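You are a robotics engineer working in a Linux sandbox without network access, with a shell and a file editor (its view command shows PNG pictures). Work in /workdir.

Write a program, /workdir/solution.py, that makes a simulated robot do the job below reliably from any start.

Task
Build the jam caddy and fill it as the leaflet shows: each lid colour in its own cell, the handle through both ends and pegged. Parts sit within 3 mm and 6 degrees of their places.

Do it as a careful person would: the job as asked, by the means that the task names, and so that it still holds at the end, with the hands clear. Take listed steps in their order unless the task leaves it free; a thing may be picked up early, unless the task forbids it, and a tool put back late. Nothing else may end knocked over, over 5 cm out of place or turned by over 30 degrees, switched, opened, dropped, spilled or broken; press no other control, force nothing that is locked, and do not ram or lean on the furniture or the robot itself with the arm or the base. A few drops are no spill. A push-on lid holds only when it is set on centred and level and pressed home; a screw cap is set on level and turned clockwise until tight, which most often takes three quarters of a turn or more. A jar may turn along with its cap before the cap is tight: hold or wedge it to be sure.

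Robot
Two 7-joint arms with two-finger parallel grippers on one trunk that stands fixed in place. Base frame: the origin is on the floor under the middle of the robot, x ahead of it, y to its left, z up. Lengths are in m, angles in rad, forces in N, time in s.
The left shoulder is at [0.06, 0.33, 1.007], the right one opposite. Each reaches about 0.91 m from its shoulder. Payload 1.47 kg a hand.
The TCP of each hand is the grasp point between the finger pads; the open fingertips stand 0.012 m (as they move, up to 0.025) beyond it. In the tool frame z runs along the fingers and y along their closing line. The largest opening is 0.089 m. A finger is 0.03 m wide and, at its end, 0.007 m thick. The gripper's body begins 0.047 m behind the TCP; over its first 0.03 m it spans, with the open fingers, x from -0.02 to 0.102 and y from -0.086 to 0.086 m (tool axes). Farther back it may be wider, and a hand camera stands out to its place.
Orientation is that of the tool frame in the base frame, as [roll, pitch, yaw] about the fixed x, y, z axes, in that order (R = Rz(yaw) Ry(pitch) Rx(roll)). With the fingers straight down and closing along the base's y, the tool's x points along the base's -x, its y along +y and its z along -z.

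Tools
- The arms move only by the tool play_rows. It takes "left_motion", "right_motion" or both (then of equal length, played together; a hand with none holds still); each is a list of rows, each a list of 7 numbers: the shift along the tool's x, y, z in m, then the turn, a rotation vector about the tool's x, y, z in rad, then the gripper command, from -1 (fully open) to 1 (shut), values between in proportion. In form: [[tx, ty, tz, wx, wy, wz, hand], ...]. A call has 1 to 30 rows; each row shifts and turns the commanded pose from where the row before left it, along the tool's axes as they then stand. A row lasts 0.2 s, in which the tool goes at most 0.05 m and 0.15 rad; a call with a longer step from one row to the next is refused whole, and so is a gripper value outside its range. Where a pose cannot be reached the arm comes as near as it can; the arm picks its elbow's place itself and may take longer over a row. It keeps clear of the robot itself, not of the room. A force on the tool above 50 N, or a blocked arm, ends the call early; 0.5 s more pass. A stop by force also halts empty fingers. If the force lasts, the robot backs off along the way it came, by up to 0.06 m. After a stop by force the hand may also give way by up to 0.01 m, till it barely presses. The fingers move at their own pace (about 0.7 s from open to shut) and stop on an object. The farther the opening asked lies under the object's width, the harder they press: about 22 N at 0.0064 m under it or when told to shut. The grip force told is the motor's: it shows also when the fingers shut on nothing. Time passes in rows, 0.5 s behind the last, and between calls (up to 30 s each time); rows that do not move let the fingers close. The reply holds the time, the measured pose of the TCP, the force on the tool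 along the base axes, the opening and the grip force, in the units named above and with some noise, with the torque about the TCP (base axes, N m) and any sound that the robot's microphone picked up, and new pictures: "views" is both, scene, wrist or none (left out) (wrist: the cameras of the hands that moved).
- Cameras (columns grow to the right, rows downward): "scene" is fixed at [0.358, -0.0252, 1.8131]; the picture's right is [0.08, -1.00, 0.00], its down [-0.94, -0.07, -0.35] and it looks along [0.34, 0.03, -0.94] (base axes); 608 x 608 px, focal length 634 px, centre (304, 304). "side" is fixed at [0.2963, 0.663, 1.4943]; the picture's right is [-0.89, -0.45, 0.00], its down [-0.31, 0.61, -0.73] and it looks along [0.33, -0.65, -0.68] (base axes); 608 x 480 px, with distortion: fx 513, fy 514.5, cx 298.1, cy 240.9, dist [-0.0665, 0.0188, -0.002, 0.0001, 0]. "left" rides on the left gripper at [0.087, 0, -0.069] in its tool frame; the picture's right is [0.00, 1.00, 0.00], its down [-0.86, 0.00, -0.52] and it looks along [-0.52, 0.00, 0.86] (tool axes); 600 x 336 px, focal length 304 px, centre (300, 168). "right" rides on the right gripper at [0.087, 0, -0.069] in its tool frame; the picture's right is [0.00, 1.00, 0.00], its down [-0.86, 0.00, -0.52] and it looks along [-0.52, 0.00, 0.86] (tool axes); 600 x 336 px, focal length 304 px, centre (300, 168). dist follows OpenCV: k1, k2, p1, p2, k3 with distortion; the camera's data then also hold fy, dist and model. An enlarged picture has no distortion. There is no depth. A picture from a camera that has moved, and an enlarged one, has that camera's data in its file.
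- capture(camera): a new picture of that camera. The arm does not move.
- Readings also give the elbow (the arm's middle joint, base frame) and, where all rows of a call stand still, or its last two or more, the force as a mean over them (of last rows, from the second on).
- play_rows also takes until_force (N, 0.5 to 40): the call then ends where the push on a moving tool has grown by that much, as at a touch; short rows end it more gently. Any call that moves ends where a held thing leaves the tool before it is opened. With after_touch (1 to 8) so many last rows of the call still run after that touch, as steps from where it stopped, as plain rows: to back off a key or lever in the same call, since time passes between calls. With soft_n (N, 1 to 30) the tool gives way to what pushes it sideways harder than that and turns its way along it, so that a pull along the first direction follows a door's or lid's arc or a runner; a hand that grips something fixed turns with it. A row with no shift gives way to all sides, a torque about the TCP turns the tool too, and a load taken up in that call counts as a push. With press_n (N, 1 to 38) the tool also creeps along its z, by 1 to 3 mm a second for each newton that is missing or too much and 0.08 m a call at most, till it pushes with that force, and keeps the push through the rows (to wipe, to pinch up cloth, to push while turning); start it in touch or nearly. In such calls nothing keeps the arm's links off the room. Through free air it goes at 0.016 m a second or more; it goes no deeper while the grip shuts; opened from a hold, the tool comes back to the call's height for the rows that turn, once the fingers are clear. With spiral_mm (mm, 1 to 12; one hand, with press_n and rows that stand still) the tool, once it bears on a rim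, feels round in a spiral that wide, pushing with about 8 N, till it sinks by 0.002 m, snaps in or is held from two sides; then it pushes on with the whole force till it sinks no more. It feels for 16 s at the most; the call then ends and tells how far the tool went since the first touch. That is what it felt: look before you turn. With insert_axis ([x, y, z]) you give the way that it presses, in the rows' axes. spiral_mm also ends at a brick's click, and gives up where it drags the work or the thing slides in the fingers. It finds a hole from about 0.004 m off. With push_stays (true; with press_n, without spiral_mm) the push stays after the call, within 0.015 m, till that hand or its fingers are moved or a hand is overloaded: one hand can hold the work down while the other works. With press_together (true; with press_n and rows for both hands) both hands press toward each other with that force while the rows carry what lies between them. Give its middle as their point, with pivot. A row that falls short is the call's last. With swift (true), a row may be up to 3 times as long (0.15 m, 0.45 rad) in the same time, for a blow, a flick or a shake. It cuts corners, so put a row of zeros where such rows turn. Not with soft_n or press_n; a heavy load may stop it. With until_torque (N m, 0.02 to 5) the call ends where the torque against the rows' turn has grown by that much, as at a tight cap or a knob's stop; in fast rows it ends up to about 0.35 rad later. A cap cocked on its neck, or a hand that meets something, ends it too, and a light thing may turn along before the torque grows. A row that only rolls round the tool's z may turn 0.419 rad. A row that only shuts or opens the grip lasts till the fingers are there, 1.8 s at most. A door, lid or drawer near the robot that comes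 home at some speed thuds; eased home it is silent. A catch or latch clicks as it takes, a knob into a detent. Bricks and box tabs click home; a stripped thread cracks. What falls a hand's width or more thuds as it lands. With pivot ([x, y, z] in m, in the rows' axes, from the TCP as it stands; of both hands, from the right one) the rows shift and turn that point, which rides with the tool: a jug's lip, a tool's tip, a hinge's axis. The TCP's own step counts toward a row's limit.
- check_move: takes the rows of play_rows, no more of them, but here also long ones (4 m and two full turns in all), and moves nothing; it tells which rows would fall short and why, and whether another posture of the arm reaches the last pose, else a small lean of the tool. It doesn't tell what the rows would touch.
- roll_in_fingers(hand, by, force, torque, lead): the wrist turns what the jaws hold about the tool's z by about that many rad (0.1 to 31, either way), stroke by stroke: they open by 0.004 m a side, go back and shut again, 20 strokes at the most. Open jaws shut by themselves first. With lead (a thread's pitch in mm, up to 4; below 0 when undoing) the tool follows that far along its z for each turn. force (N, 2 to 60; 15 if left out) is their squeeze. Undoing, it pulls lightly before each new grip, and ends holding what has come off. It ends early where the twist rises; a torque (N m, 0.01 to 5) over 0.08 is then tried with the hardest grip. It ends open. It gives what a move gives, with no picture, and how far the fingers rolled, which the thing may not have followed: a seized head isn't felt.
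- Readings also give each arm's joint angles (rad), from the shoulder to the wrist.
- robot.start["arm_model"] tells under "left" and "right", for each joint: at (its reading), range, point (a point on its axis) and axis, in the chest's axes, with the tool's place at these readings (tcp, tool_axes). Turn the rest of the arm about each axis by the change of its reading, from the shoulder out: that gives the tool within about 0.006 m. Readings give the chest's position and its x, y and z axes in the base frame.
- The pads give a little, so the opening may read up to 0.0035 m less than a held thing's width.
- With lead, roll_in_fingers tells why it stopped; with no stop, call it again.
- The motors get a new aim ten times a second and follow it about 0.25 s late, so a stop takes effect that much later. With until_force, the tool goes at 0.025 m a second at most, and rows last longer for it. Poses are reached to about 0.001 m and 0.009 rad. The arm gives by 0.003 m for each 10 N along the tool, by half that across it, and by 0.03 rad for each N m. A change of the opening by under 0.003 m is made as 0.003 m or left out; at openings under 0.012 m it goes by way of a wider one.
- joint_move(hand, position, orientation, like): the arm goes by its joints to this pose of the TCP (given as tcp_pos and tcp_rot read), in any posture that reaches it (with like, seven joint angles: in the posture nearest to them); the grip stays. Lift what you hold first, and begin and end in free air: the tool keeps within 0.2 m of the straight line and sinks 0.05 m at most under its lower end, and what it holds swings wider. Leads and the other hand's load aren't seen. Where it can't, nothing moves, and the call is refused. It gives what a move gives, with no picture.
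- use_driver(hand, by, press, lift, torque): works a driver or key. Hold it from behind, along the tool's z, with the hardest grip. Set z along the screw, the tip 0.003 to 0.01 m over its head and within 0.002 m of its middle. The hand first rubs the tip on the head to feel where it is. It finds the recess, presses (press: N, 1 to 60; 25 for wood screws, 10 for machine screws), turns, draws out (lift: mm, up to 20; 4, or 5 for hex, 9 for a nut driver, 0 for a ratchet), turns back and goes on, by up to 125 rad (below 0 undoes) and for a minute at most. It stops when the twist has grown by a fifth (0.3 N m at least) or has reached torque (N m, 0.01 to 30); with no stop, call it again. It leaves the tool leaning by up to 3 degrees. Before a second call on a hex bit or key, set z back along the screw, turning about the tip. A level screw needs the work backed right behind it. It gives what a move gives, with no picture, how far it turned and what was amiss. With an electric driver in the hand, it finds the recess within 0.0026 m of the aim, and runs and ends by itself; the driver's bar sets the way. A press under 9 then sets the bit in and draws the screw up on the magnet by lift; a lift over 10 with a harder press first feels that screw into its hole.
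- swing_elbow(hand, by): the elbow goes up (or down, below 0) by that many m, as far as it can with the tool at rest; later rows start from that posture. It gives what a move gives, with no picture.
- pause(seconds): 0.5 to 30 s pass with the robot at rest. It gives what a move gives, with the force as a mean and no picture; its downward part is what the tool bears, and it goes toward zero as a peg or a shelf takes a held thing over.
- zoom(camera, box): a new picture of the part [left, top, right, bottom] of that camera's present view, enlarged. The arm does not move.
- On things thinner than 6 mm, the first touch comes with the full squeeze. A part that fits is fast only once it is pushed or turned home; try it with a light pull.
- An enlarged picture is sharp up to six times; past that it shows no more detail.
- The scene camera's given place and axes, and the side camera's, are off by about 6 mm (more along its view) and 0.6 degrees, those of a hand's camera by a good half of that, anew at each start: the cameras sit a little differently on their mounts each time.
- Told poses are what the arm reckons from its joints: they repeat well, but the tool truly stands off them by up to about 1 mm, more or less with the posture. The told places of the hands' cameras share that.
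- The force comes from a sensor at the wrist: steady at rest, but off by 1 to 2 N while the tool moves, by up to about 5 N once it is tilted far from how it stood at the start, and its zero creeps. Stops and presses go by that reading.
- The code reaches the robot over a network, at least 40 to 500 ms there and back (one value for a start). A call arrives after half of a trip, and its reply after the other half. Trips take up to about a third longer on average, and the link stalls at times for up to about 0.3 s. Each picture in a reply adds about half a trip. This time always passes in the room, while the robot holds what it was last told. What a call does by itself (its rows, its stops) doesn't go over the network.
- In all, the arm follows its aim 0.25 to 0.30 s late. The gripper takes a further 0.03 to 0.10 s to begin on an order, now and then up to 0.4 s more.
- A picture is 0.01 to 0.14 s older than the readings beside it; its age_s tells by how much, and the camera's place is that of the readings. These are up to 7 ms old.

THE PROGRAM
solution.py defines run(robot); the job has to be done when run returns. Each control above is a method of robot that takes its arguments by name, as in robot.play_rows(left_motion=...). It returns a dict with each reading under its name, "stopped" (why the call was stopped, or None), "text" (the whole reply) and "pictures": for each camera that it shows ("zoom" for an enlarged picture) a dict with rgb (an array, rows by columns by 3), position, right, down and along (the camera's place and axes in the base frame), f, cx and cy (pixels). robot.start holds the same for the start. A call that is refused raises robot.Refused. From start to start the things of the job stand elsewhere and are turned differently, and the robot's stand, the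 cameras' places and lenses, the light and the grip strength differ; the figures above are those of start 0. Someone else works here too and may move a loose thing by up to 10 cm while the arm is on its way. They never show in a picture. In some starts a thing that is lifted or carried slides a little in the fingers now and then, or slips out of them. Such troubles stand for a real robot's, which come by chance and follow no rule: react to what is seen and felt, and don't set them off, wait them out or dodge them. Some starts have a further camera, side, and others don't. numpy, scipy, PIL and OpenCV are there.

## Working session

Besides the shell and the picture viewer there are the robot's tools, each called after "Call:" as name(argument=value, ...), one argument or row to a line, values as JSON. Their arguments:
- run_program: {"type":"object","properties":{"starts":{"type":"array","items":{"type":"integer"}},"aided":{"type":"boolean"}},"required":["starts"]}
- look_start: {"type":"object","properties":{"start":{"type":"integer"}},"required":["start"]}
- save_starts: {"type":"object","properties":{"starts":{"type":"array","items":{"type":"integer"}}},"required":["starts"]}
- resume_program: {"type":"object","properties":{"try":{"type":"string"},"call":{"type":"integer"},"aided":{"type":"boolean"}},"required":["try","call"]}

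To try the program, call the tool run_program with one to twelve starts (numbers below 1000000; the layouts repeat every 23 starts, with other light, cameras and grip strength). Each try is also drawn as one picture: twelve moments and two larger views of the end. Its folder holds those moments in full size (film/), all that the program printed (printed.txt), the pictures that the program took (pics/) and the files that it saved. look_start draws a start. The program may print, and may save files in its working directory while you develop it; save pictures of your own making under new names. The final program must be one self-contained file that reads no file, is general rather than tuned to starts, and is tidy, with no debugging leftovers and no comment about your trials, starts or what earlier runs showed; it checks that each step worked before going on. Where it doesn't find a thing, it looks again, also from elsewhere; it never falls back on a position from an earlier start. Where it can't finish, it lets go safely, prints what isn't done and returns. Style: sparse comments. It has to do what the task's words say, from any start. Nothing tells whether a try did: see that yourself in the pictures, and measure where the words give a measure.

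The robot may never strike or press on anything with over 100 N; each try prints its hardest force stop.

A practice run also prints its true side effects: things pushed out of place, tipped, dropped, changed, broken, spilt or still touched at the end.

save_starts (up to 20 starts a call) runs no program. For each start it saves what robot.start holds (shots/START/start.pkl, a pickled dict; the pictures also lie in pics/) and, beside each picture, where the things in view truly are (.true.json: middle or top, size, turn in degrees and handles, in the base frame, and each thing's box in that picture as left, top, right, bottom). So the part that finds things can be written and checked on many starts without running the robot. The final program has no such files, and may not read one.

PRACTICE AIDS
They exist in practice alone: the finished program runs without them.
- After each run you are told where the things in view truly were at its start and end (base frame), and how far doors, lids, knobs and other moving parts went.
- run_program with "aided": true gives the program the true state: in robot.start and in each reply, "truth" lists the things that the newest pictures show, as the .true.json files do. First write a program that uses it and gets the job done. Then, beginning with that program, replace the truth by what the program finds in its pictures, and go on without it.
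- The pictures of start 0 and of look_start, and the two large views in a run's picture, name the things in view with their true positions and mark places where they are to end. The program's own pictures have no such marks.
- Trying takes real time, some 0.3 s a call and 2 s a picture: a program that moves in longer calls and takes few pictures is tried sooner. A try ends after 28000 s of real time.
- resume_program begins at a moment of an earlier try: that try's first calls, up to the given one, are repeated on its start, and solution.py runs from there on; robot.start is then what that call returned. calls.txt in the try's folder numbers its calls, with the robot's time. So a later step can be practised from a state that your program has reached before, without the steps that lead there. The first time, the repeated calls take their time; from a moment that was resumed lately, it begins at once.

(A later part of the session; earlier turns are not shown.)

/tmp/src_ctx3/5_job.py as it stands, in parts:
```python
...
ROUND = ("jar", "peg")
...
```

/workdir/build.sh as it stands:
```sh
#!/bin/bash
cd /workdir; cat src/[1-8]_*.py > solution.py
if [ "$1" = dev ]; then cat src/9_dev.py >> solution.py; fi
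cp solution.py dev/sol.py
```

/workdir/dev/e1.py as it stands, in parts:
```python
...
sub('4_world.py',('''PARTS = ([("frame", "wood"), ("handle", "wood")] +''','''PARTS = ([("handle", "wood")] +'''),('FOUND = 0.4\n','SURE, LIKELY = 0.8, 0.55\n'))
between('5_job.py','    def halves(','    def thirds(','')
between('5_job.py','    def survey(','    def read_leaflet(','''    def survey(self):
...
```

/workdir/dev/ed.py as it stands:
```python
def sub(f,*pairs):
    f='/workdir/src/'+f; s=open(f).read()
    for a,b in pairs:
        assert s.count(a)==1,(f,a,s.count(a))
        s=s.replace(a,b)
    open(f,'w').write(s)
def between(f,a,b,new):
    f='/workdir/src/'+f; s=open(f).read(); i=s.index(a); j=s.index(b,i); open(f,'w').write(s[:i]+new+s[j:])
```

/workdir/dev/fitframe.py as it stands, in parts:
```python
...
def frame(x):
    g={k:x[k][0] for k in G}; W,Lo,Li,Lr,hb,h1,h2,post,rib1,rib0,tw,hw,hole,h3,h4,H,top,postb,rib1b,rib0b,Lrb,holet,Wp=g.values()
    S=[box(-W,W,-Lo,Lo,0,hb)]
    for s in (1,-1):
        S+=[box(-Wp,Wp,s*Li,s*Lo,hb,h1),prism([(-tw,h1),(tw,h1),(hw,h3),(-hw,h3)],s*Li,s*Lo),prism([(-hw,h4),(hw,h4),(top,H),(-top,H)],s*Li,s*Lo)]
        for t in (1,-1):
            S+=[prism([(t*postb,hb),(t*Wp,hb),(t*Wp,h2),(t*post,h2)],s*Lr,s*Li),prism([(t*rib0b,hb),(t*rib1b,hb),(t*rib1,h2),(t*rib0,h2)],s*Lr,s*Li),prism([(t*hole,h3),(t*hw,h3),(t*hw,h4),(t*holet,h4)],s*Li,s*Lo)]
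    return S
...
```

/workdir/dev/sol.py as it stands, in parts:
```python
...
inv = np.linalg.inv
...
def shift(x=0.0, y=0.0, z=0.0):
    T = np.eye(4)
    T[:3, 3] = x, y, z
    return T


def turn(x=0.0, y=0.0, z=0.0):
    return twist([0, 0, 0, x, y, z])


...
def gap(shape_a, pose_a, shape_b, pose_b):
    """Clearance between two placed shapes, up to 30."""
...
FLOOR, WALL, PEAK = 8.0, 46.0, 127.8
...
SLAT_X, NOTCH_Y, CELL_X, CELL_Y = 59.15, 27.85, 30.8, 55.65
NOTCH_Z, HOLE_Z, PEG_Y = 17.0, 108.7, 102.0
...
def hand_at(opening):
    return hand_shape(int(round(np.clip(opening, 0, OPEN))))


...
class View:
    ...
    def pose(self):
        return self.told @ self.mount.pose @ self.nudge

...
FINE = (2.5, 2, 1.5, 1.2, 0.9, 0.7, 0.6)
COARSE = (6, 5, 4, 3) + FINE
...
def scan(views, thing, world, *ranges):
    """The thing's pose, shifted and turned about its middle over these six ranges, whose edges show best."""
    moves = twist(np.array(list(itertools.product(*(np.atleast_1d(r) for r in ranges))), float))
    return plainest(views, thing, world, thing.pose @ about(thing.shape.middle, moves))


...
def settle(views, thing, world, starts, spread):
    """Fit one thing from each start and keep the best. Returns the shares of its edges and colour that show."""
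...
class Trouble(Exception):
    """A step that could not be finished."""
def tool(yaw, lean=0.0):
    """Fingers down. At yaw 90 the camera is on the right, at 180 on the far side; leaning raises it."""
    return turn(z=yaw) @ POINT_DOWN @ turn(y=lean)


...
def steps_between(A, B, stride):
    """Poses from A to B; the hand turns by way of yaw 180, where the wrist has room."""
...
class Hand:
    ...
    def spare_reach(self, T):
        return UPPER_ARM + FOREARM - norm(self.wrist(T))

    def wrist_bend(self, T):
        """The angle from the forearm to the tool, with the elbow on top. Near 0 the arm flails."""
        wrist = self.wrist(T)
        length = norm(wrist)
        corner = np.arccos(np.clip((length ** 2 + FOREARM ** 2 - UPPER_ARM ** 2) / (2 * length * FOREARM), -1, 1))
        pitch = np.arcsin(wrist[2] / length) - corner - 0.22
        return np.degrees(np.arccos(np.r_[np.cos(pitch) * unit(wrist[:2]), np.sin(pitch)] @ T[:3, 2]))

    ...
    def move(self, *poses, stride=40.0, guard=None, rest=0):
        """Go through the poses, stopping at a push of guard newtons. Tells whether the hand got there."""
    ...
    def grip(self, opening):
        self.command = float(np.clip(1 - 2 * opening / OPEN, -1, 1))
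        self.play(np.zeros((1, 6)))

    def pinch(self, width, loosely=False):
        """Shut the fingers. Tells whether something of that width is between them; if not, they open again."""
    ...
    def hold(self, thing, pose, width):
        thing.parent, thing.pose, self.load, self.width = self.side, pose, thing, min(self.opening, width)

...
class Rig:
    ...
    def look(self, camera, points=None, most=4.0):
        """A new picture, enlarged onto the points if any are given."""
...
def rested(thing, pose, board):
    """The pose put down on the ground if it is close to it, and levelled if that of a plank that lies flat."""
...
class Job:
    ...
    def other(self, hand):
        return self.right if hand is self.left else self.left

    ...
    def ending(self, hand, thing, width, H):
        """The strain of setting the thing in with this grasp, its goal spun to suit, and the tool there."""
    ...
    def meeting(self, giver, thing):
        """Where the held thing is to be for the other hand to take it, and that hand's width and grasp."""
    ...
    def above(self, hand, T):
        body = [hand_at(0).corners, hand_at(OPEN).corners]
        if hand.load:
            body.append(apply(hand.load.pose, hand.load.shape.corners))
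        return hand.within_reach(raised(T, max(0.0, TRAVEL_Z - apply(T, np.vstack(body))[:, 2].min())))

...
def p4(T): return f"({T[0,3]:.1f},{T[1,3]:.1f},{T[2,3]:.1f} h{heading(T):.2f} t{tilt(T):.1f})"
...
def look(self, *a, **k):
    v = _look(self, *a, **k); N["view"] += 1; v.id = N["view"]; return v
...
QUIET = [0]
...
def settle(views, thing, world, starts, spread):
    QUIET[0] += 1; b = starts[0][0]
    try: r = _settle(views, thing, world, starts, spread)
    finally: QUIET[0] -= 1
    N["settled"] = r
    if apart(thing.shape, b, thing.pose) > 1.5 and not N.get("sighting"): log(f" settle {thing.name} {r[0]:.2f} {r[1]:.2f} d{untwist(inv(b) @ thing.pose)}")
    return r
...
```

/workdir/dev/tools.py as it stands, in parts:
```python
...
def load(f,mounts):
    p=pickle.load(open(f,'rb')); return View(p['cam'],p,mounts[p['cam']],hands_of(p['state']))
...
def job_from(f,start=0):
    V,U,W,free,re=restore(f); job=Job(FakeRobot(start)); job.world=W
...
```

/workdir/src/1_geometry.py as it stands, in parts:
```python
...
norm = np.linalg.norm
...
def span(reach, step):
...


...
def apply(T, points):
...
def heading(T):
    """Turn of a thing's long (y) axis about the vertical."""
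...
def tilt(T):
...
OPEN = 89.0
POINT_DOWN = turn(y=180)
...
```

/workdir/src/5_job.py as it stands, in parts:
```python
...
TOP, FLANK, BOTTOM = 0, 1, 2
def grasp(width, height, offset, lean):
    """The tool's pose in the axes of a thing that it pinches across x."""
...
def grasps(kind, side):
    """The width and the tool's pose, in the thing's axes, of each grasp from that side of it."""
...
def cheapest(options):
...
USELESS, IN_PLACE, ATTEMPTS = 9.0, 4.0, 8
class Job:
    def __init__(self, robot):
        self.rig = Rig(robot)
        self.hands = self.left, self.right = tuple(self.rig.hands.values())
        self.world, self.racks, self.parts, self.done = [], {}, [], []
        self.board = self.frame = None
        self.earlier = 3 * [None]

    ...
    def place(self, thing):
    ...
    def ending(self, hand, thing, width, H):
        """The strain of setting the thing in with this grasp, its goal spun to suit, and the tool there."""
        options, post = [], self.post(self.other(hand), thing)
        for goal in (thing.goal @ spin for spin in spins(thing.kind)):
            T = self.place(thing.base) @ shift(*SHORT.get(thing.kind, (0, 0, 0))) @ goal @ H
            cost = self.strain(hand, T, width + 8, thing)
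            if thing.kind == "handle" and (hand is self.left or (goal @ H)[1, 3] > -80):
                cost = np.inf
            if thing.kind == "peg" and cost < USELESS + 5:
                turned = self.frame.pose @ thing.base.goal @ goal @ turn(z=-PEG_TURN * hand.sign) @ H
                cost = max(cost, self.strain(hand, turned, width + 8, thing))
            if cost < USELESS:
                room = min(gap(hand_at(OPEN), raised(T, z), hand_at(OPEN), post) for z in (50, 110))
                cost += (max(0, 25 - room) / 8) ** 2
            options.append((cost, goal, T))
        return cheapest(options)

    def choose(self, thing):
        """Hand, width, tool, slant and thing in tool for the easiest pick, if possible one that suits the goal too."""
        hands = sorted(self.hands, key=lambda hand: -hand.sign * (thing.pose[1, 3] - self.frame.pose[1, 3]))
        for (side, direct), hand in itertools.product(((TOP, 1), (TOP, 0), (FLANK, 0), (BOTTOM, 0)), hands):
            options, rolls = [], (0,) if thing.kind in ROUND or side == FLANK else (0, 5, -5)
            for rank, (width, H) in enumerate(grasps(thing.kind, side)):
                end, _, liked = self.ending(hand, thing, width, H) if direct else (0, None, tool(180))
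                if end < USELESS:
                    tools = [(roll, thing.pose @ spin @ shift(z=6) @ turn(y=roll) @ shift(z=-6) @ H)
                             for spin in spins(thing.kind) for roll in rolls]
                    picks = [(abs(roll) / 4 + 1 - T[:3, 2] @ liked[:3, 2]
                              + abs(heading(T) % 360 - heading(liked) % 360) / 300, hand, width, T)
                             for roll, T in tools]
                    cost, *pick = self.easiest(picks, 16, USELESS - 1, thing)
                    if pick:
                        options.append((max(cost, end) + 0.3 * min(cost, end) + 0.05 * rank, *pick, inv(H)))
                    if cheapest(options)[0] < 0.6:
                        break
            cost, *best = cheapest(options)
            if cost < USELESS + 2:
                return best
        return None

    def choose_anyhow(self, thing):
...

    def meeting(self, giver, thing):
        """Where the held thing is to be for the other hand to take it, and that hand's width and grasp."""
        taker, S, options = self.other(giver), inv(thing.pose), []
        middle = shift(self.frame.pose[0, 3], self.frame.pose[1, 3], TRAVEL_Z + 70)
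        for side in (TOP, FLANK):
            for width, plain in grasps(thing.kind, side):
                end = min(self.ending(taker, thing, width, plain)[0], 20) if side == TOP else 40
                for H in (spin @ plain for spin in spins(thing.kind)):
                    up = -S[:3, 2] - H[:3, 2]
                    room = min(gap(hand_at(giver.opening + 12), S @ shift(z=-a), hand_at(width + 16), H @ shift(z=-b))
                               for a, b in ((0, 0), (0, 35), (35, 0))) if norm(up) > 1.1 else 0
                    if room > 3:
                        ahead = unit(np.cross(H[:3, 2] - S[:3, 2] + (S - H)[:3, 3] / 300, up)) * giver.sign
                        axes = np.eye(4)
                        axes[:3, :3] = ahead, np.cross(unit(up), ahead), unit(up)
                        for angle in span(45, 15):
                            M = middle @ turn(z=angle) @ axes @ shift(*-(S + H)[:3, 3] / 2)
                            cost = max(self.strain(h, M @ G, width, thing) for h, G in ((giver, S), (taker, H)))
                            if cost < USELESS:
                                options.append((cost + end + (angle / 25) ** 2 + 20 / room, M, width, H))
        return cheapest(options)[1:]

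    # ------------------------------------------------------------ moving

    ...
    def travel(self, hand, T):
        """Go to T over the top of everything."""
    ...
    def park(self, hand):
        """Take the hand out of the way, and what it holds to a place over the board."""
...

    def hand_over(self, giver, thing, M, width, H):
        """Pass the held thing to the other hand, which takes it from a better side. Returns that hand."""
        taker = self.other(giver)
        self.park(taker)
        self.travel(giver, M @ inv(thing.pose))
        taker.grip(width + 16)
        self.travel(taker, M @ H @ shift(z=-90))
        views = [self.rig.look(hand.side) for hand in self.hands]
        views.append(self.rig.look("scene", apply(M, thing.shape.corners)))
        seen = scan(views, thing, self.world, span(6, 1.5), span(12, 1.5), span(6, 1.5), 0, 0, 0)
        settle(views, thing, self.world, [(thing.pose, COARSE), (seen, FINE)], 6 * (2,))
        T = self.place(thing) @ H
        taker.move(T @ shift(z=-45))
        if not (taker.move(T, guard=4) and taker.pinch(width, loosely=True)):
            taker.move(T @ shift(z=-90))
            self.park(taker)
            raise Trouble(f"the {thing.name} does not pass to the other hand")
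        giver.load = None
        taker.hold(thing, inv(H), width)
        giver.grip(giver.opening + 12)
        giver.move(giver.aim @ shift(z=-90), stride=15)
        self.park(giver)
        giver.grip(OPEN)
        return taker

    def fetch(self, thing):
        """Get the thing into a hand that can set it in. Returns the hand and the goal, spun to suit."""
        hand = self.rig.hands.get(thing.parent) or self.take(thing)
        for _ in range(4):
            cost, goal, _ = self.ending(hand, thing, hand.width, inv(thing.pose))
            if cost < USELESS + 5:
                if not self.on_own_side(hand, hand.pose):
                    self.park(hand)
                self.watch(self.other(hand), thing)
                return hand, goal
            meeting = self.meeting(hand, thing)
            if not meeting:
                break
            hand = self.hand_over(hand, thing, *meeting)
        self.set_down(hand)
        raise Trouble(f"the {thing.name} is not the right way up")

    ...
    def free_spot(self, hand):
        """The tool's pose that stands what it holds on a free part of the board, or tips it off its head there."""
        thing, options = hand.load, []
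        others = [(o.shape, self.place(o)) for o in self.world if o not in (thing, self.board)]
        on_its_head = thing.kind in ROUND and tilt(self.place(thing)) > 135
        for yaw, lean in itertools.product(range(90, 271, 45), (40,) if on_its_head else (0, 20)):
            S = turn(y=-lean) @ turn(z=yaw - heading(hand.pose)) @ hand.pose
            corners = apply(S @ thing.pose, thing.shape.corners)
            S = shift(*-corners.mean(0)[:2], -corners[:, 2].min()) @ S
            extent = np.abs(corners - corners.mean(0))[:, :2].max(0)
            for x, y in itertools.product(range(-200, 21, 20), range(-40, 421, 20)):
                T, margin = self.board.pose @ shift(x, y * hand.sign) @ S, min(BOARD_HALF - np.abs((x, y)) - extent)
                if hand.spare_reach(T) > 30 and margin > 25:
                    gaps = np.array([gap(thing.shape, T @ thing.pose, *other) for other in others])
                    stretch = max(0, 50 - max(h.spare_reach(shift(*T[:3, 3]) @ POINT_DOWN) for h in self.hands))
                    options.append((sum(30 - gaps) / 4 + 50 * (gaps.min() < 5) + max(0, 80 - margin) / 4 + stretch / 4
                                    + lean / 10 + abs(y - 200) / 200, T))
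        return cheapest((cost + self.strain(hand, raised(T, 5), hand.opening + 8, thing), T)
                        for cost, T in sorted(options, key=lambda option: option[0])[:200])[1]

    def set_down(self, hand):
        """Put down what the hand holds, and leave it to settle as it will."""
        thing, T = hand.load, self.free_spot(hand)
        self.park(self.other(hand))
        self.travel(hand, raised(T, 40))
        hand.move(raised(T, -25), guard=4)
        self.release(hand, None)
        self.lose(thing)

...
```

View /workdir/runs/049_start224/film.png

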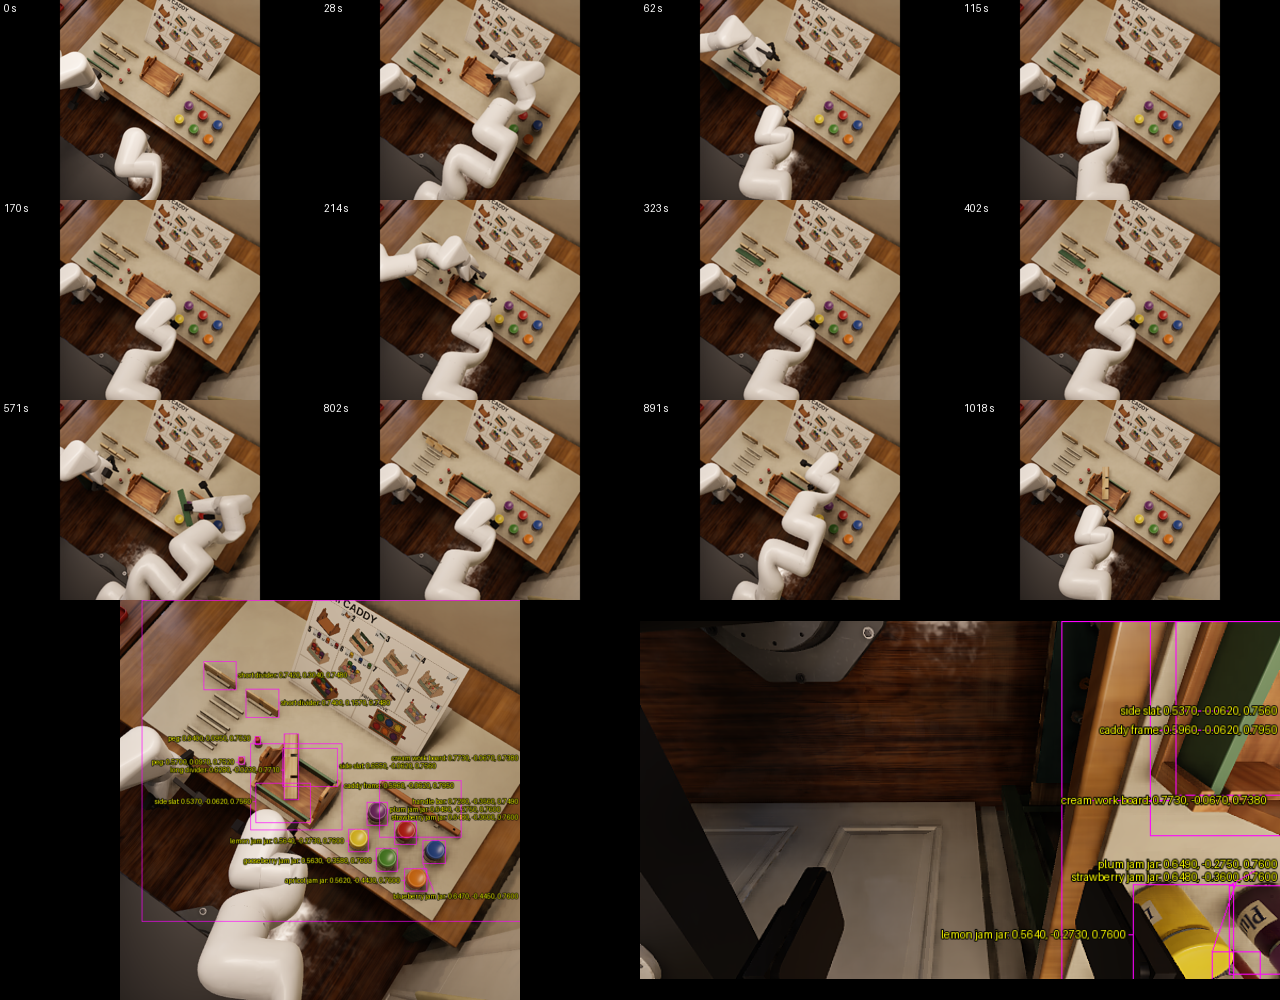

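```bash
cd /workdir && for n in 224 230 231 232 234 236 237 239; do grep -A5 "^hand_over" runs/049_start$n/log.txt | grep -vE "joint|w88|^--" | cut -c1-120 | head -14; done; cat dev/kin.py | head -70
```

```text
hand_over left slat [call 225, 976s]
  #229 play_ l (608.8,-18.5,958.6 h41.34 t132.0) w34.0 F[ 0.  -0.4  0.1] sp193 j7 -2.9 ey298   
  #230 play_ r (399.6,-149.8,850.3 h-90.22 t179.9) w22.8 F[-0.53 -0.56 -0.87] sp328 j7 -1.1 ey-318   
hand_over right long divider [call 393, 1561s]
  #394 play_ r (536.1,-102.7,962.4 h-164.01 t135.0) w12.0 F[-1.2 -0.6 -1.6] sp177 j7 -0.5 ey-303   
  #395 play_ l (399.9,149.7,850.1 h89.82 t180.0) w50.0 F[-0.1  -0.34  0.36] sp327 j7 -1.1 ey323   
  #396 play_ l (636.3,39.1,1010.4 h-149.72 t135.0) w50.0 F[-0.2 -0.4  0.4] sp155 j7 0.2 ey275   
  #397 play_ l (636.3,39.2,1010.3 h-149.83 t135.0) w50.0 F[-0.16 -0.45  0.48] sp155 j7 0.2 ey275   
 settle long divider 0.95 0.64 d[-2.03 -0.05  0.8  -0.44  2.47  0.03]
hand_over left long divider [call 408, 1626s]
  #409 play_ l (603.4,-45.1,952.1 h116.66 t177.4) w34.4 F[ 0.  -0.4  0. ] sp46 j7 -0.6 ey184   
  #410 play_ l (557.2,-67.2,957.4 h41.63 t134.8) w34.4 F[-0.1 -0.5  0.2] sp210 j7 -2.7 ey281   
  #411 play_ r (400.2,-150.0,850.0 h-90.05 t179.8) w27.6 F[-0.93 -0.78 -1.23] sp328 j7 -1.1 ey-318   
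  #412 play_ r (494.0,-122.7,947.3 h-112.38 t162.9) w27.6 F[-1.3 -0.1 -2.5] sp158 j7 -0.9 ey-288  stopped in row 11 (rig
hand_over left slat [call 188, 625s]
  #192 play_ l (602.6,32.1,984.1 h-169.58 t138.3) w34.0 F[ 0.5  0.3 -0.2] sp123 j7 -0.0 ey266   
  #193 play_ l (602.8,32.9,967.5 h-169.61 t138.4) w34.0 F[-0.2  0.7 -0.1] sp127 j7 -0.0 ey264 8  
hand_over left slat [call 110, 382s]
  #114 play_ l (629.2,51.9,941.2 h55.25 t135.1) w34.0 F[-0.1 -0.8 -0.9] sp193 j7 -2.8 ey287   
  #115 play_ r (399.8,-150.3,849.9 h-90.22 t179.9) w22.7 F[-0.22 -0.19  0.28] sp328 j7 -1.1 ey-322   
hand_over left short divider [call 400, 1289s]
  #404 play_ l (628.0,54.9,948.6 h49.35 t133.4) w34.0 F[-0.9 -1.2 -0.8] sp196 j7 -2.8 ey334   
  #405 play_ r (400.1,-149.9,849.9 h-89.99 t179.9) w21.6 F[-0.48  0.46  0.57] sp328 j7 -1.1 ey-318   
hand_over left long divider [call 251, 855s]
  #255 play_ l (535.2,100.3,975.3 h166.25 t135.2) w12.0 F[ 0.2  0.  -0.7] sp181 j7 -0.5 ey311   
  #256 play_ r (399.9,-150.0,849.8 h-90.22 t179.8) w50.0 F[ 0.7  -0.11 -0.04] sp328 j7 -1.1 ey-322   
hand_over right long divider [call 269, 943s]
  #270 play_ r (599.6,21.4,943.1 h-148.06 t169.0) w34.0 F[ 0.6 -0.4 -0.2] sp17 j7 -0.1 ey-196   
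  #271 play_ r (550.5,55.1,958.2 h-42.13 t135.0) w34.0 F[-0.4 -2.5 -1.8] sp221 j7 -2.7 ey-298   
  #272 play_ l (400.1,150.0,849.8 h89.87 t179.7) w27.2 F[ 0.22 -0.02 -0.17] sp328 j7 -1.1 ey320   
  #273 play_ l (485.2,115.7,944.0 h109.39 t164.9) w27.2 F[ 1.  -0.4 -0.8] sp163 j7 -0.9 ey287  stopped in row 11 (left h
TROUBLE the left arm has met something
hand_over right long divider [call 283, 1012s]
  #284 play_ r (548.5,55.1,958.2 h-41.22 t135.0) w34.0 F[-0.2 -2.3 -2. ] sp223 j7 -2.7 ey-298   
  #285 play_ l (395.6,145.7,853.1 h91.99 t178.3) w27.9 F[ 0.13 -0.44 -0.16] sp323 j7 -1.1 ey319   
  #286 play_ l (480.4,113.5,943.2 h110.86 t163.2) w27.9 F[-0.5  0.  -0.9] sp164 j7 -0.9 ey287  stopped in row 10 (left h
TROUBLE the left arm has met something
hand_over left slat [call 195, 736s]
  #199 play_ l (637.6,14.3,935.2 h-148.86 t139.4) w34.0 F[ 0.6 -0.1 -0.3] sp135 j7 0.6 ey355   
  #200 swing l (636.8,13.6,934.8 h-148.88 t139.5) w34.0 F[ 0.7 -0.4 -0.5] sp136 j7 0.4 ey312   
hand_over left short divider [call 365, 1395s]
  #369 play_ l (623.0,12.9,949.2 h-155.08 t135.0) w34.0 F[ 0.5 -0.7 -0.3] sp142 j7 0.1 ey287   
  #370 play_ r (399.6,-150.3,850.0 h-89.87 t179.9) w21.6 F[-0.27  0.14  0.29] sp328 j7 -1.1 ey-318   
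hand_over left short divider [call 266, 983s]
  #270 play_ l (620.9,46.7,957.6 h142.31 t131.9) w34.1 F[-2.3  1.1 -0.8] sp85 j7 -0.4 ey367   
  #271 swing l (620.8,46.4,956.9 h142.54 t131.9) w34.1 F[-2.6  1.  -0.4] sp85 j7 -0.6 ey322   
hand_over left short divider [call 406, 1541s]
  #410 play_ l (641.5,56.0,949.3 h49.40 t133.2) w34.1 F[-1.9  1.2 -0.5] sp184 j7 -2.8 ey335   
  #411 play_ l (641.4,56.0,949.1 h49.46 t133.3) w34.1 F[-1.92  1.21 -0.48] sp184 j7 -2.8 ey335   
hand_over left short divider [call 347, 1187s]
  #351 play_ l (643.9,2.6,947.4 h43.29 t134.8) w34.0 F[-0.5  0.3 -0.1] sp168 j7 -2.7 ey320   
  #352 play_ l (643.7,2.6,947.3 h43.28 t134.9) w34.0 F[-0.27  0.11 -0.2 ] sp168 j7 -2.7 ey319   
hand_over left slat [call 122, 424s]
  #126 play_ l (595.6,-36.6,986.0 h-169.42 t138.1) w33.8 F[-1.7  0.7 -1.8] sp110 j7 0.1 ey251   
  #127 play_ l (595.8,-36.9,969.8 h-169.52 t138.1) w33.8 F[-1.7  0.3 -2.1] sp114 j7 0.1 ey246 8  
hand_over left short divider [call 397, 1223s]
  #401 play_ l (603.4,-25.0,952.2 h137.11 t133.7) w33.8 F[-2.1  0.  -1.6] sp75 j7 -0.5 ey288   
  #402 play_ l (603.5,-25.0,952.3 h137.11 t133.7) w33.8 F[-2.42  0.15 -1.67] sp75 j7 -0.5 ey288   
hand_over left short divider [call 414, 1277s]
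  #415 play_ l (603.8,-26.8,951.4 h137.11 t133.7) w33.8 F[-2.4 -0.2 -1.5] sp74 j7 -0.5 ey289   
  #416 play_ r (399.9,-150.0,849.7 h-89.99 t179.9) w22.0 F[ 0.03 -0.12  0.77] sp328 j7 -1.1 ey-320   
  #417 play_ r (579.4,-161.0,1000.9 h-44.10 t141.6) w22.0 F[-0.1 -0.5  0.7] sp246 j7 -2.1 ey-468  stopped in row 16 (rig
TROUBLE the right arm has met something
clear_hands  [call 417, 1292s]
hand_over left short divider [call 426, 1319s]
  #427 play_ l (603.1,-27.2,951.1 h137.11 t133.7) w33.8 F[-2.  -0.4 -2. ] sp75 j7 -0.5 ey291   
import pickle, numpy as np
from scipy.spatial.transform import Rotation as Rot
d=pickle.load(open('/workdir/shots/0/start.pkl','rb'))
M=d['arm_model']; CH=np.array(d['chest position'])
def fk(side,q,all=False):
    m=M[side]; P=np.array(m['point']); A=np.array(m['axis']); A/=np.linalg.norm(A,axis=1)[:,None]
    R=np.eye(3); t=np.zeros(3); pts=[]; axs=[]
    for i in range(7):
        pts.append(R@P[i]+t+CH); axs.append(R@A[i])
        r=Rot.from_rotvec(A[i]*(q[i]-m['at'][i])).as_matrix()
        t=R@(P[i]-r@P[i])+t; R=R@r
    p=R@np.array(m['tcp'])+t+CH; Rt=R@np.array(m['tool_axes']).T
    return (p,Rt,np.array(pts),np.array(axs)) if all else (p,Rt)
if __name__=='__main__':
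    for s in ['left','right']:
        p,R,pts,axs=fk(s,M[s]['at'],True)
        print(p,np.round(R,3)); print(np.round(pts,4))
        print('upper',np.linalg.norm(pts[3]-pts[1]),'fore',np.linalg.norm(pts[4]-pts[3]),'wrist in tool',R.T@(pts[4]-p))
```

```bash
cd /workdir/dev && cat > t107.py <<'EOF'
from tools import *
import sol,re,glob; sol.QUIET[0]=9; sol.log=lambda *a:None
GOAL={'slat':shift(SLAT_X,0,FLOOR),'long divider':shift(z=FLOOR),'short divider':shift(0,-NOTCH_Y,FLOOR)@turn(z=90),'handle':shift(z=HOLE_Z-8)}
def case(f,n):
    job,V,U,W=job_from(f,n); t=U[0]; d=pickle.load(open(f,'rb'))
    t.base=job.frame; t.home=t.pose[:3,3]; t.goal=GOAL[t.kind]
    return job,t,d
if __name__=='__main__':
  for f in sorted(glob.glob('/workdir/runs/049_start*/pick*.pkl')):
    n=int(f.split('start')[1].split('/')[0]); job,t,d=case(f,n)
    hand=job.rig.hands[d['side']]; held=inv(d['T'])@t.pose
    hand.opening=d['width']; hand.hold(t,held,d['width'])
    if d['width']<30 or job.ending(hand,t,hand.width,inv(held))[0]<14: continue
    m=job.meeting(hand,t)
    if not m: print(n,t.name,'none'); continue
    M,w,H=m; G=M@inv(held); tk=job.other(hand); Wp=M@H@shift(z=-90)
    P=shift(400,150*tk.sign,850)@tool(180-90*tk.sign)
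    path=[job.above(tk,S) for S in steps_between(job.above(tk,P),Wp,40)]
    g=[min(min(gap(hand_at(w+16),S,hand_at(34),shift(y=a*hand.sign)@G),gap(hand_at(w+16),S,t.shape,shift(y=a*hand.sign)@M)) for S in path) for a in (0,100,170)]
    inn=min(min(gap(hand_at(w+16),Wp,hand_at(34),shift(y=a*hand.sign)@G),gap(hand_at(w+16),Wp,t.shape,shift(y=a*hand.sign)@M)) for a in range(0,170,20))
    print(n,t.name[:5],hand.side[0],'G',sol.p4(G),f'b{hand.wrist_bend(G):.0f}/{hand.wrist_bend(shift(y=170*hand.sign)@G):.0f}','W',sol.p4(Wp),f'b{tk.wrist_bend(M@H):.0f}/{tk.wrist_bend(Wp):.0f} path min b{min(tk.wrist_bend(S) for S in path):.0f} gap',np.round(g),round(inn),flush=True)
EOF
python3 t107.py
```

```text
223 long divider none
223 long divider none
223 long divider none
224 slat l G (581.8,-17.2,939.2 h141.83 t146.0) b86/89 W (574.0,-145.9,1043.0 h-54.65 t146.0) b28/39 path min b37 gap [30. 30. 30.] 30
224 slat l G (626.6,-27.1,936.8 h-137.18 t146.3) b44/52 W (572.3,-147.4,1045.6 h-155.54 t146.3) b66/79 path min b56 gap [-3. 30. 30.] 30
224 slat l G (608.5,-19.2,958.4 h41.32 t131.9) b34/48 W (605.2,-168.8,1009.3 h-124.65 t131.9) b80/93 path min b56 gap [ 2. 30. 30.] 30
230 slat l G (604.4,32.8,969.6 h-169.41 t138.1) b65/76 W (648.6,-79.1,1005.0 h141.37 t138.1) b51/60 path min b55 gap [30. 30. 30.] 30
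231 slat l G (629.8,53.0,941.1 h55.46 t135.0) b38/51 W (619.6,-80.1,1030.1 h-157.94 t135.0) b78/90 path min b57 gap [ 7. 30. 30.] 30
231 short divider none
231 short l G (631.1,54.7,951.0 h43.39 t133.7) b38/52 W (618.4,-83.4,1018.8 h-143.67 t133.7) b78/90 path min b57 gap [30. 30. 30.] 30
234 slat l G (636.1,15.7,934.8 h-143.56 t140.1) b49/59 W (592.8,-86.1,1041.9 h158.77 t140.1) b63/74 path min b56 gap [10. 30. 30.] 30
234 short l G (623.1,13.8,949.3 h-155.62 t135.0) b53/65 W (600.3,-91.7,1021.9 h-176.38 t135.0) b60/70 path min b56 gap [30. 30. 30.] 30
236 short l G (620.5,46.4,956.3 h142.16 t131.9) b78/89 W (606.9,-77.0,1011.3 h-51.86 t131.9) b40/48 path min b33 gap [30. 30. 30.] 30
236 short l G (650.6,55.0,942.3 h47.13 t147.1) b37/46 W (620.1,-65.4,1040.9 h-143.96 t147.1) b79/93 path min b57 gap [28. 30. 30.] 30
236 short l G (641.6,54.0,951.1 h42.97 t133.7) b39/53 W (630.9,-81.4,1018.7 h-144.09 t133.7) b79/91 path min b57 gap [30. 30. 30.] 30
237 short l G (643.5,3.5,945.9 h43.68 t135.0) b35/47 W (626.2,-124.0,1025.3 h-157.07 t135.0) b81/94 path min b57 gap [28. 30. 30.] 30
238 slat l G (595.5,-32.2,938.7 h-55.97 t146.6) b72/77 W (610.7,-149.6,1044.0 h-37.78 t146.6) b43/54 path min b43 gap [30. 30. 30.] 30
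239 slat l G (595.7,-37.8,969.6 h-169.41 t138.1) b60/70 W (639.9,-149.7,1005.0 h141.37 t138.1) b54/64 path min b55 gap [15. 30. 30.] 30
239 short l G (603.3,-26.3,951.1 h137.03 t133.7) b76/85 W (614.0,-161.7,1018.7 h-35.91 t133.7) b43/52 path min b32 gap [30. 30. 30.] 30
```

```bash
cd /workdir && cat > /tmp/e.py <<'EOF'
import sys; sys.path.insert(0,'/workdir/dev')
from ed import *
sub('5_job.py',
('''                    if pick:
                        options.append((max(cost, end) + 0.3 * min(cost, end) + 0.05 * rank, *pick, inv(H)))
''','''                    if pick and side != TOP and thing.kind not in ROUND:
                        end = self.meeting(hand, thing, H, width)[0]
                    if pick and end < np.inf:
                        options.append((max(cost, end) + 0.3 * min(cost, end) + 0.05 * rank, *pick, inv(H)))
'''),
('''            cost, *best = cheapest(options)
            if cost < USELESS + 2:
                return best
        return None
''','''            if options:
                return cheapest(options)[1:]
        return None
'''),
('''    def meeting(self, giver, thing):
        """Where the held thing is to be for the other hand to take it, and that hand's width and grasp."""
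        taker, S, options = self.other(giver), inv(thing.pose), []
''','''    def meeting(self, giver, thing, S, opening):
        """The strain of passing on a thing held by grasp S, its place for that, and the taker's width and grasp."""
        taker, options = self.other(giver), []
'''),
('''gap(hand_at(giver.opening + 12), S''','''gap(hand_at(opening + 12), S'''),
('''        return cheapest(options)[1:]

    # ------------------------------------------------------------ moving''','''        return cheapest(options)

    # ------------------------------------------------------------ moving'''),
('''            meeting = self.meeting(hand, thing)
''','''            _, *meeting = self.meeting(hand, thing, inv(thing.pose), hand.opening)
'''),
('''        self.world, self.racks, self.parts, self.done = [], {}, [], []
''','''        self.world, self.racks, self.parts, self.done, self.spots = [], {}, [], [], []
'''),
('''                    options.append((sum(30 - gaps) / 4 + 50 * (gaps.min() < 5) + max(0, 80 - margin) / 4 + stretch / 4
                                    + lean / 10 + abs(y - 200) / 200, T))
''','''                    repeats = sum(norm((T @ thing.pose - spot)[:3, 3]) < 60 for spot in self.spots)
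                    options.append((sum(30 - gaps) / 4 + 50 * (gaps.min() < 5) + max(0, 80 - margin) / 4 + stretch / 4
                                    + 3 * repeats + lean / 10 + abs(y - 200) / 200, T))
'''),
('''        thing, T = hand.load, self.free_spot(hand)
''','''        thing, T = hand.load, self.free_spot(hand)
        self.spots.append(T @ thing.pose)
'''))
between('5_job.py','    def hand_over(self','    def fetch(self','''    def hand_over(self, giver, thing, M, width, H):
        """Pass the held thing to the other hand, which takes it from a better side. Returns that hand."""
        taker, G = self.other(giver), M @ inv(thing.pose)
        self.park(taker)
        taker.grip(width + 16)
        for hand, T in ((giver, shift(y=130 * giver.sign) @ G), (taker, M @ H @ shift(z=-90))):
            for S in steps_between(hand.aim, T, 40)[2::3]:  # In stages, so that the elbow can be kept in.
                self.travel(hand, self.above(hand, S))
            self.travel(hand, T)
        try:
            giver.move(G, guard=8)
            views = [self.rig.look(hand.side) for hand in self.hands]
            views.append(self.rig.look("scene", apply(M, thing.shape.corners)))
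            seen = scan(views, thing, self.world, span(6, 1.5), span(12, 1.5), span(6, 1.5), 0, 0, 0)
            settle(views, thing, self.world, [(thing.pose, COARSE), (seen, FINE)], 6 * (2,))
            T = self.place(thing) @ H
            taker.move(T @ shift(z=-45))
            if not (taker.move(T, guard=4) and taker.pinch(width, loosely=True)):
                raise Trouble(f"the {thing.name} does not pass to the other hand")
            giver.load = None
            taker.hold(thing, inv(H), width)
            giver.grip(giver.opening + 12)
        finally:
            for hand in sorted(self.hands, key=lambda hand: hand.load is thing):
                back = hand.aim if hand.load else hand.aim @ shift(z=-70)
                hand.move(back, shift(y=90 * hand.sign) @ back, stride=15)
        self.park(giver)
        giver.grip(OPEN)
        return taker

''')
EOF
python3 /tmp/e.py && ./build.sh dev && cat > dev/t108.py <<'EOF'
from t107 import *
from multiprocessing import Pool
def show(job,hand,t,held,w0):
    c,M,w,H=job.meeting(hand,t,inv(held),w0); G=M@inv(held); tk=job.other(hand); Wp=M@H@shift(z=-90)
    P=shift(400,150*tk.sign,850)@tool(180-90*tk.sign)
    path=[job.above(tk,S) for S in steps_between(job.above(tk,P),Wp,40)]
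    A=shift(y=130*hand.sign)
    g=min(min(gap(hand_at(w+16),S,hand_at(34),A@G),gap(hand_at(w+16),S,t.shape,A@M)) for S in path)
    inn=min(min(gap(hand_at(w+16),Wp,hand_at(34),shift(y=a*hand.sign)@G),gap(hand_at(w+16),Wp,t.shape,shift(y=a*hand.sign)@M)) for a in range(0,130,20))
    return f' meet {c:.1f} G h{heading(G):.0f} W h{heading(Wp):.0f} b{min(tk.wrist_bend(S) for S in path):.0f} gap {g:.0f} {inn:.0f}',tk,inv(H),w
def one(f):
    n=int(f.split('start')[1].split('/')[0]); job,t,d=case(f,n); t0=time.time()
    t.pose=rested(t,t.pose,job.board)
    c=job.choose(t); s=f'{n} {f[-7:-4]} {t.name[:5]} t{tilt(t.pose):.0f} {time.time()-t0:.0f}s was {d["side"][0]} h{heading(d["T"]):.0f} '
    if not c: return s+'anyhow'
    hand,w,T,slant,held=c; s+=f'-> {hand.side[0]} {sol.p4(T)} sp{hand.spare_reach(T):.0f}'
    for _ in range(3):
        if job.ending(hand,t,w,inv(held))[0]<14: break
        x,hand,held,w=show(job,hand,t,held,w); s+=x
    return s
if __name__=='__main__':
  with Pool(2) as P:
    for s in P.imap(one,sorted(glob.glob(sys.argv[1]))): print(s,flush=True)
EOF
cd dev && time python3 t108.py '/workdir/runs/049_start*/pick*.pkl'
```

```text
223 001 slat t1 0s was l h91 -> l (571.7,364.0,775.2 h91.12 t154.9) sp193
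223 002 long  t94 3s was r h129 anyhow
223 003 long  t90 1s was r h180 anyhow
223 004 long  t90 1s was r h-179 anyhow
224 001 slat t66 0s was l h120 anyhow
224 002 slat t65 0s was l h88 anyhow
224 003 slat t90 1s was l h89 -> l (721.8,53.3,760.3 h88.70 t155.0) sp38 meet 2.8 G h41 W h-125 b56 gap 30 30
224 004 long  t139 0s was l h89 anyhow
224 005 long  t179 9s was r h-91 -> r (702.9,-157.8,767.7 h-90.85 t170.1) sp66 meet 40.7 G h-164 W h-150 b48 gap 30 30 meet 3.1 G h41 W h-159 b56 gap 30 30
230 001 slat t1 0s was l h90 -> l (599.7,307.7,775.0 h89.72 t164.2) sp183
230 002 slat t80 3s was l h109 -> l (607.1,318.2,774.1 h109.36 t157.0) sp163 meet 1.7 G h-169 W h141 b55 gap 30 30
230 003 short t8 0s was l h89 anyhow
230 004 short t1 0s was l h90 -> l (768.9,267.0,774.0 h89.60 t163.5) sp37
231 001 slat t90 2s was l h93 -> l (543.3,390.1,756.0 h-86.76 t180.0) sp238 meet 0.7 G h-145 W h-173 b56 gap 30 30
231 002 short t8 0s was l h-87 -> l (748.2,347.9,774.3 h-86.78 t164.8) sp20
231 003 short t120 0s was l h94 anyhow
231 004 short t90 3s was l h135 -> l (725.5,149.7,758.4 h135.33 t170.0) sp71 meet 3.1 G h43 W h-144 b57 gap 30 30
232 001 slat t1 0s was l h92 -> l (614.4,365.1,776.3 h91.50 t161.0) sp156
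232 002 slat t1 0s was l h92 -> l (613.9,364.8,776.3 h91.65 t161.1) sp158
232 003 long  t179 6s was l h-89 -> l (674.2,280.8,769.3 h-88.81 t154.8) sp83 meet 40.7 G h166 W h133 b50 gap 30 30 meet 3.1 G h-41 W h159 b56 gap 30 30
233 001 slat t1 0s was l h88 -> l (625.7,194.4,775.3 h88.46 t154.3) sp173
233 002 short t1 0s was l h105 -> l (739.1,197.0,774.1 h104.72 t164.4) sp58
233 003 short t1 0s was l h-92 -> l (776.0,298.9,774.8 h-92.29 t164.9) sp25
233 004 short t1 0s was l h-92 -> l (775.8,300.1,774.1 h-92.23 t164.1) sp30
234 001 slat t81 4s was l h-116 -> l (475.3,89.3,753.7 h-115.60 t149.8) sp250 meet 1.3 G h-169 W h141 b55 gap 30 30
234 002 short t90 2s was l h-154 -> l (687.5,200.5,756.0 h-153.70 t180.0) sp84 meet 6.3 G h-156 W h-176 b56 gap 30 30
235 001 slat t2 0s was l h88 -> l (642.0,271.2,777.2 h88.15 t153.3) sp140
235 002 long  t1 0s was l h96 -> l (673.7,165.1,775.4 h95.62 t164.1) sp107
235 003 short t8 0s was l h-93 anyhow
235 004 short t1 0s was l h178 -> l (621.3,365.8,773.8 h177.64 t164.0) sp220
236 001 slat t1 0s was l h92 -> l (587.8,324.6,776.5 h91.57 t158.5) sp193
236 002 short t77 1s was l h-110 -> l (713.5,200.2,766.0 h-109.74 t148.8) sp113 meet 5.4 G h142 W h-52 b33 gap 30 30
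236 003 short t65 0s was l h-98 anyhow
236 004 short t90 3s was l h136 -> l (731.4,151.6,758.4 h135.62 t170.0) sp66 meet 4.6 G h43 W h-144 b57 gap 30 30
237 001 slat t1 0s was l h88 -> l (653.7,278.0,775.4 h88.20 t155.2) sp122
237 002 short t117 0s was l h88 anyhow
237 003 short t86 3s was l h151 -> l (630.0,372.3,760.3 h150.97 t175.6) sp155 meet 3.4 G h44 W h-157 b57 gap 30 30
238 001 slat t2 0s was l h87 -> l (610.8,198.6,788.8 h86.68 t153.0) sp167
238 002 slat t64 0s was l h89 anyhow
238 003 short t4 0s was l h-93 -> l (772.3,250.6,776.9 h-92.72 t164.8) sp35
239 001 slat t81 0s was l h127 -> l (606.5,145.3,762.9 h127.37 t137.1) sp241 meet 0.9 G h-169 W h141 b55 gap 30 30
239 002 short t90 3s was l h-155 -> l (784.4,206.6,770.8 h-154.51 t170.0) sp24 meet 3.9 G h-152 W h174 b56 gap 30 30
real	0m30.187s
user	0m55.629s
sys	0m0.258s
```

```bash
cd /workdir && cat > /tmp/e.py <<'EOF'
import sys; sys.path.insert(0,'/workdir/dev')
from ed import *
sub('5_job.py',
('''                    stretch = max(0, 50 - max(h.spare_reach(shift(*T[:3, 3]) @ POINT_DOWN) for h in self.hands))
''','''                    far_end = self.board.pose @ shift(x + extent[0] - 17, y * hand.sign, 25) @ POINT_DOWN
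                    stretch = max(0, 50 - max(h.spare_reach(far_end) for h in self.hands))
'''))
EOF
python3 /tmp/e.py && ./build.sh dev && cat > dev/t109.py <<'EOF'
from t107 import *
from multiprocessing import Pool
def one(a):
    f,side,off=a; n=int(f.split('start')[1].split('/')[0]); job,t,d=case(f,n); hand=job.rig.hands[side]
    G=grasps(t.kind,FLANK); w,H=G[off*len(G)//3]; s=f'{n} {t.name[:5]} {side[0]} o{off} frame {job.frame.pose[0,3]:.0f},{job.frame.pose[1,3]:.0f}'
    for k in range(2):
        hand.pose=hand.aim=shift(620,200*hand.sign,930)@tool(180); hand.opening=w; hand.hold(t,inv(H),w)
        T=job.free_spot(hand); job.spots.append(T@t.pose)
        t.parent=None; t.pose=rested(t,T@inv(H),job.board); hand.load=None
        c=job.choose(t)
        s+=f' | spot {apply(t.pose,t.shape.middle)[:2].round()} h{heading(t.pose):.0f} '+(f'{c[0].side[0]} sp{c[0].spare_reach(c[2]):.0f}' if c else 'NONE')
    return s
if __name__=='__main__':
  F=[f'/workdir/runs/049_start{n}/pick{k:03d}.pkl' for n,k in ((223,3),(224,4),(232,3),(238,2),(236,3),(239,2),(230,2))]
  with Pool(2) as P:
    for s in P.imap(one,[(f,s,o) for f in F for s in ('left','right') for o in (0,2)]): print(s,flush=True)
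EOF
cd dev && time python3 t109.py
```

```text
223 long  l o0 frame 608,54 | spot [729. 115.] h1 l sp50 | spot [729. 115.] h1 l sp50
223 long  l o2 frame 608,54 | spot [708. 175.] h1 NONE | spot [749. 115.] h1 l sp115
223 long  r o0 frame 608,54 | spot [742.  75.] h-179 NONE | spot [743.  15.] h-179 r sp66
223 long  r o2 frame 608,54 | spot [ 815. -244.] h1 r sp54 | spot [708. -81.] h91 r sp66
224 long  l o0 frame 595,-63 | spot [736. -85.] h-1 r sp55 | spot [736. -85.] h-1 r sp55
224 long  l o2 frame 595,-63 | spot [699.  75.] h-1 NONE | spot [737. -25.] h-1 l sp67
224 long  r o0 frame 595,-63 | spot [ 708. -125.] h179 r sp64 | spot [ 708. -125.] h179 r sp64
224 long  r o2 frame 595,-63 | spot [ 716. -125.] h-1 r sp64 | spot [ 716. -125.] h-1 r sp64
232 long  l o0 frame 587,51 | spot [698. 101.] h1 l sp79 | spot [698. 101.] h1 l sp79
232 long  l o2 frame 587,51 | spot [698. 101.] h1 l sp79 | spot [698. 101.] h1 l sp79
232 long  r o0 frame 587,51 | spot [730. 102.] h-179 l sp105 | spot [730. 102.] h-179 l sp105
232 long  r o2 frame 587,51 | spot [732.  42.] h-179 l sp58 | spot [ 805. -237.] h1 r sp63
238 slat l o0 frame 613,-68 | spot [737. -17.] h-4 NONE | spot [737. -17.] h-4 NONE
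238 slat l o2 frame 613,-68 | spot [682. 347.] h86 l sp35 | spot [682. 347.] h86 l sp35
238 slat r o0 frame 613,-68 | spot [ 729. -137.] h176 r sp49 | spot [ 729. -137.] h176 r sp49
238 slat r o2 frame 613,-68 | spot [ 704. -215.] h86 r sp50 | spot [ 750. -118.] h176 NONE
236 short l o0 frame 624,16 | spot [722. 198.] h-179 l sp28 | spot [656. 415.] h91 l sp85
236 short l o2 frame 624,16 | spot [656. 415.] h91 l sp85 | spot [716. 198.] h1 l sp47
236 short r o0 frame 624,16 | spot [744. -62.] h-179 r sp84 | spot [744. -62.] h-179 r sp84
236 short r o2 frame 624,16 | spot [ 723. -125.] h91 r sp31 | spot [ 723. -125.] h91 r sp31
239 short l o0 frame 621,-64 | spot [680. 331.] h87 l sp67 | spot [680. 331.] h87 l sp67
239 short l o2 frame 621,-64 | spot [680. 331.] h87 l sp67 | spot [680. 331.] h87 l sp67
239 short r o0 frame 621,-64 | spot [ 741. -149.] h177 r sp31 | spot [ 741. -149.] h177 r sp31
239 short r o2 frame 621,-64 | spot [ 715. -211.] h87 r sp59 | spot [ 715. -211.] h87 r sp59
230 slat l o0 frame 630,7 | spot [748.  60.] h-1 NONE | spot [748.  60.] h-1 NONE
230 slat l o2 frame 630,7 | spot [830. 300.] h-1 NONE | spot [671. 421.] h89 l sp40
230 slat r o0 frame 630,7 | spot [746. -60.] h179 NONE | spot [746. -60.] h179 NONE
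230 slat r o2 frame 630,7 | spot [ 706. -139.] h89 r sp74 | spot [ 824. -300.] h-1 NONE
real	2m40.540s
user	5m9.569s
sys	0m0.189s
```

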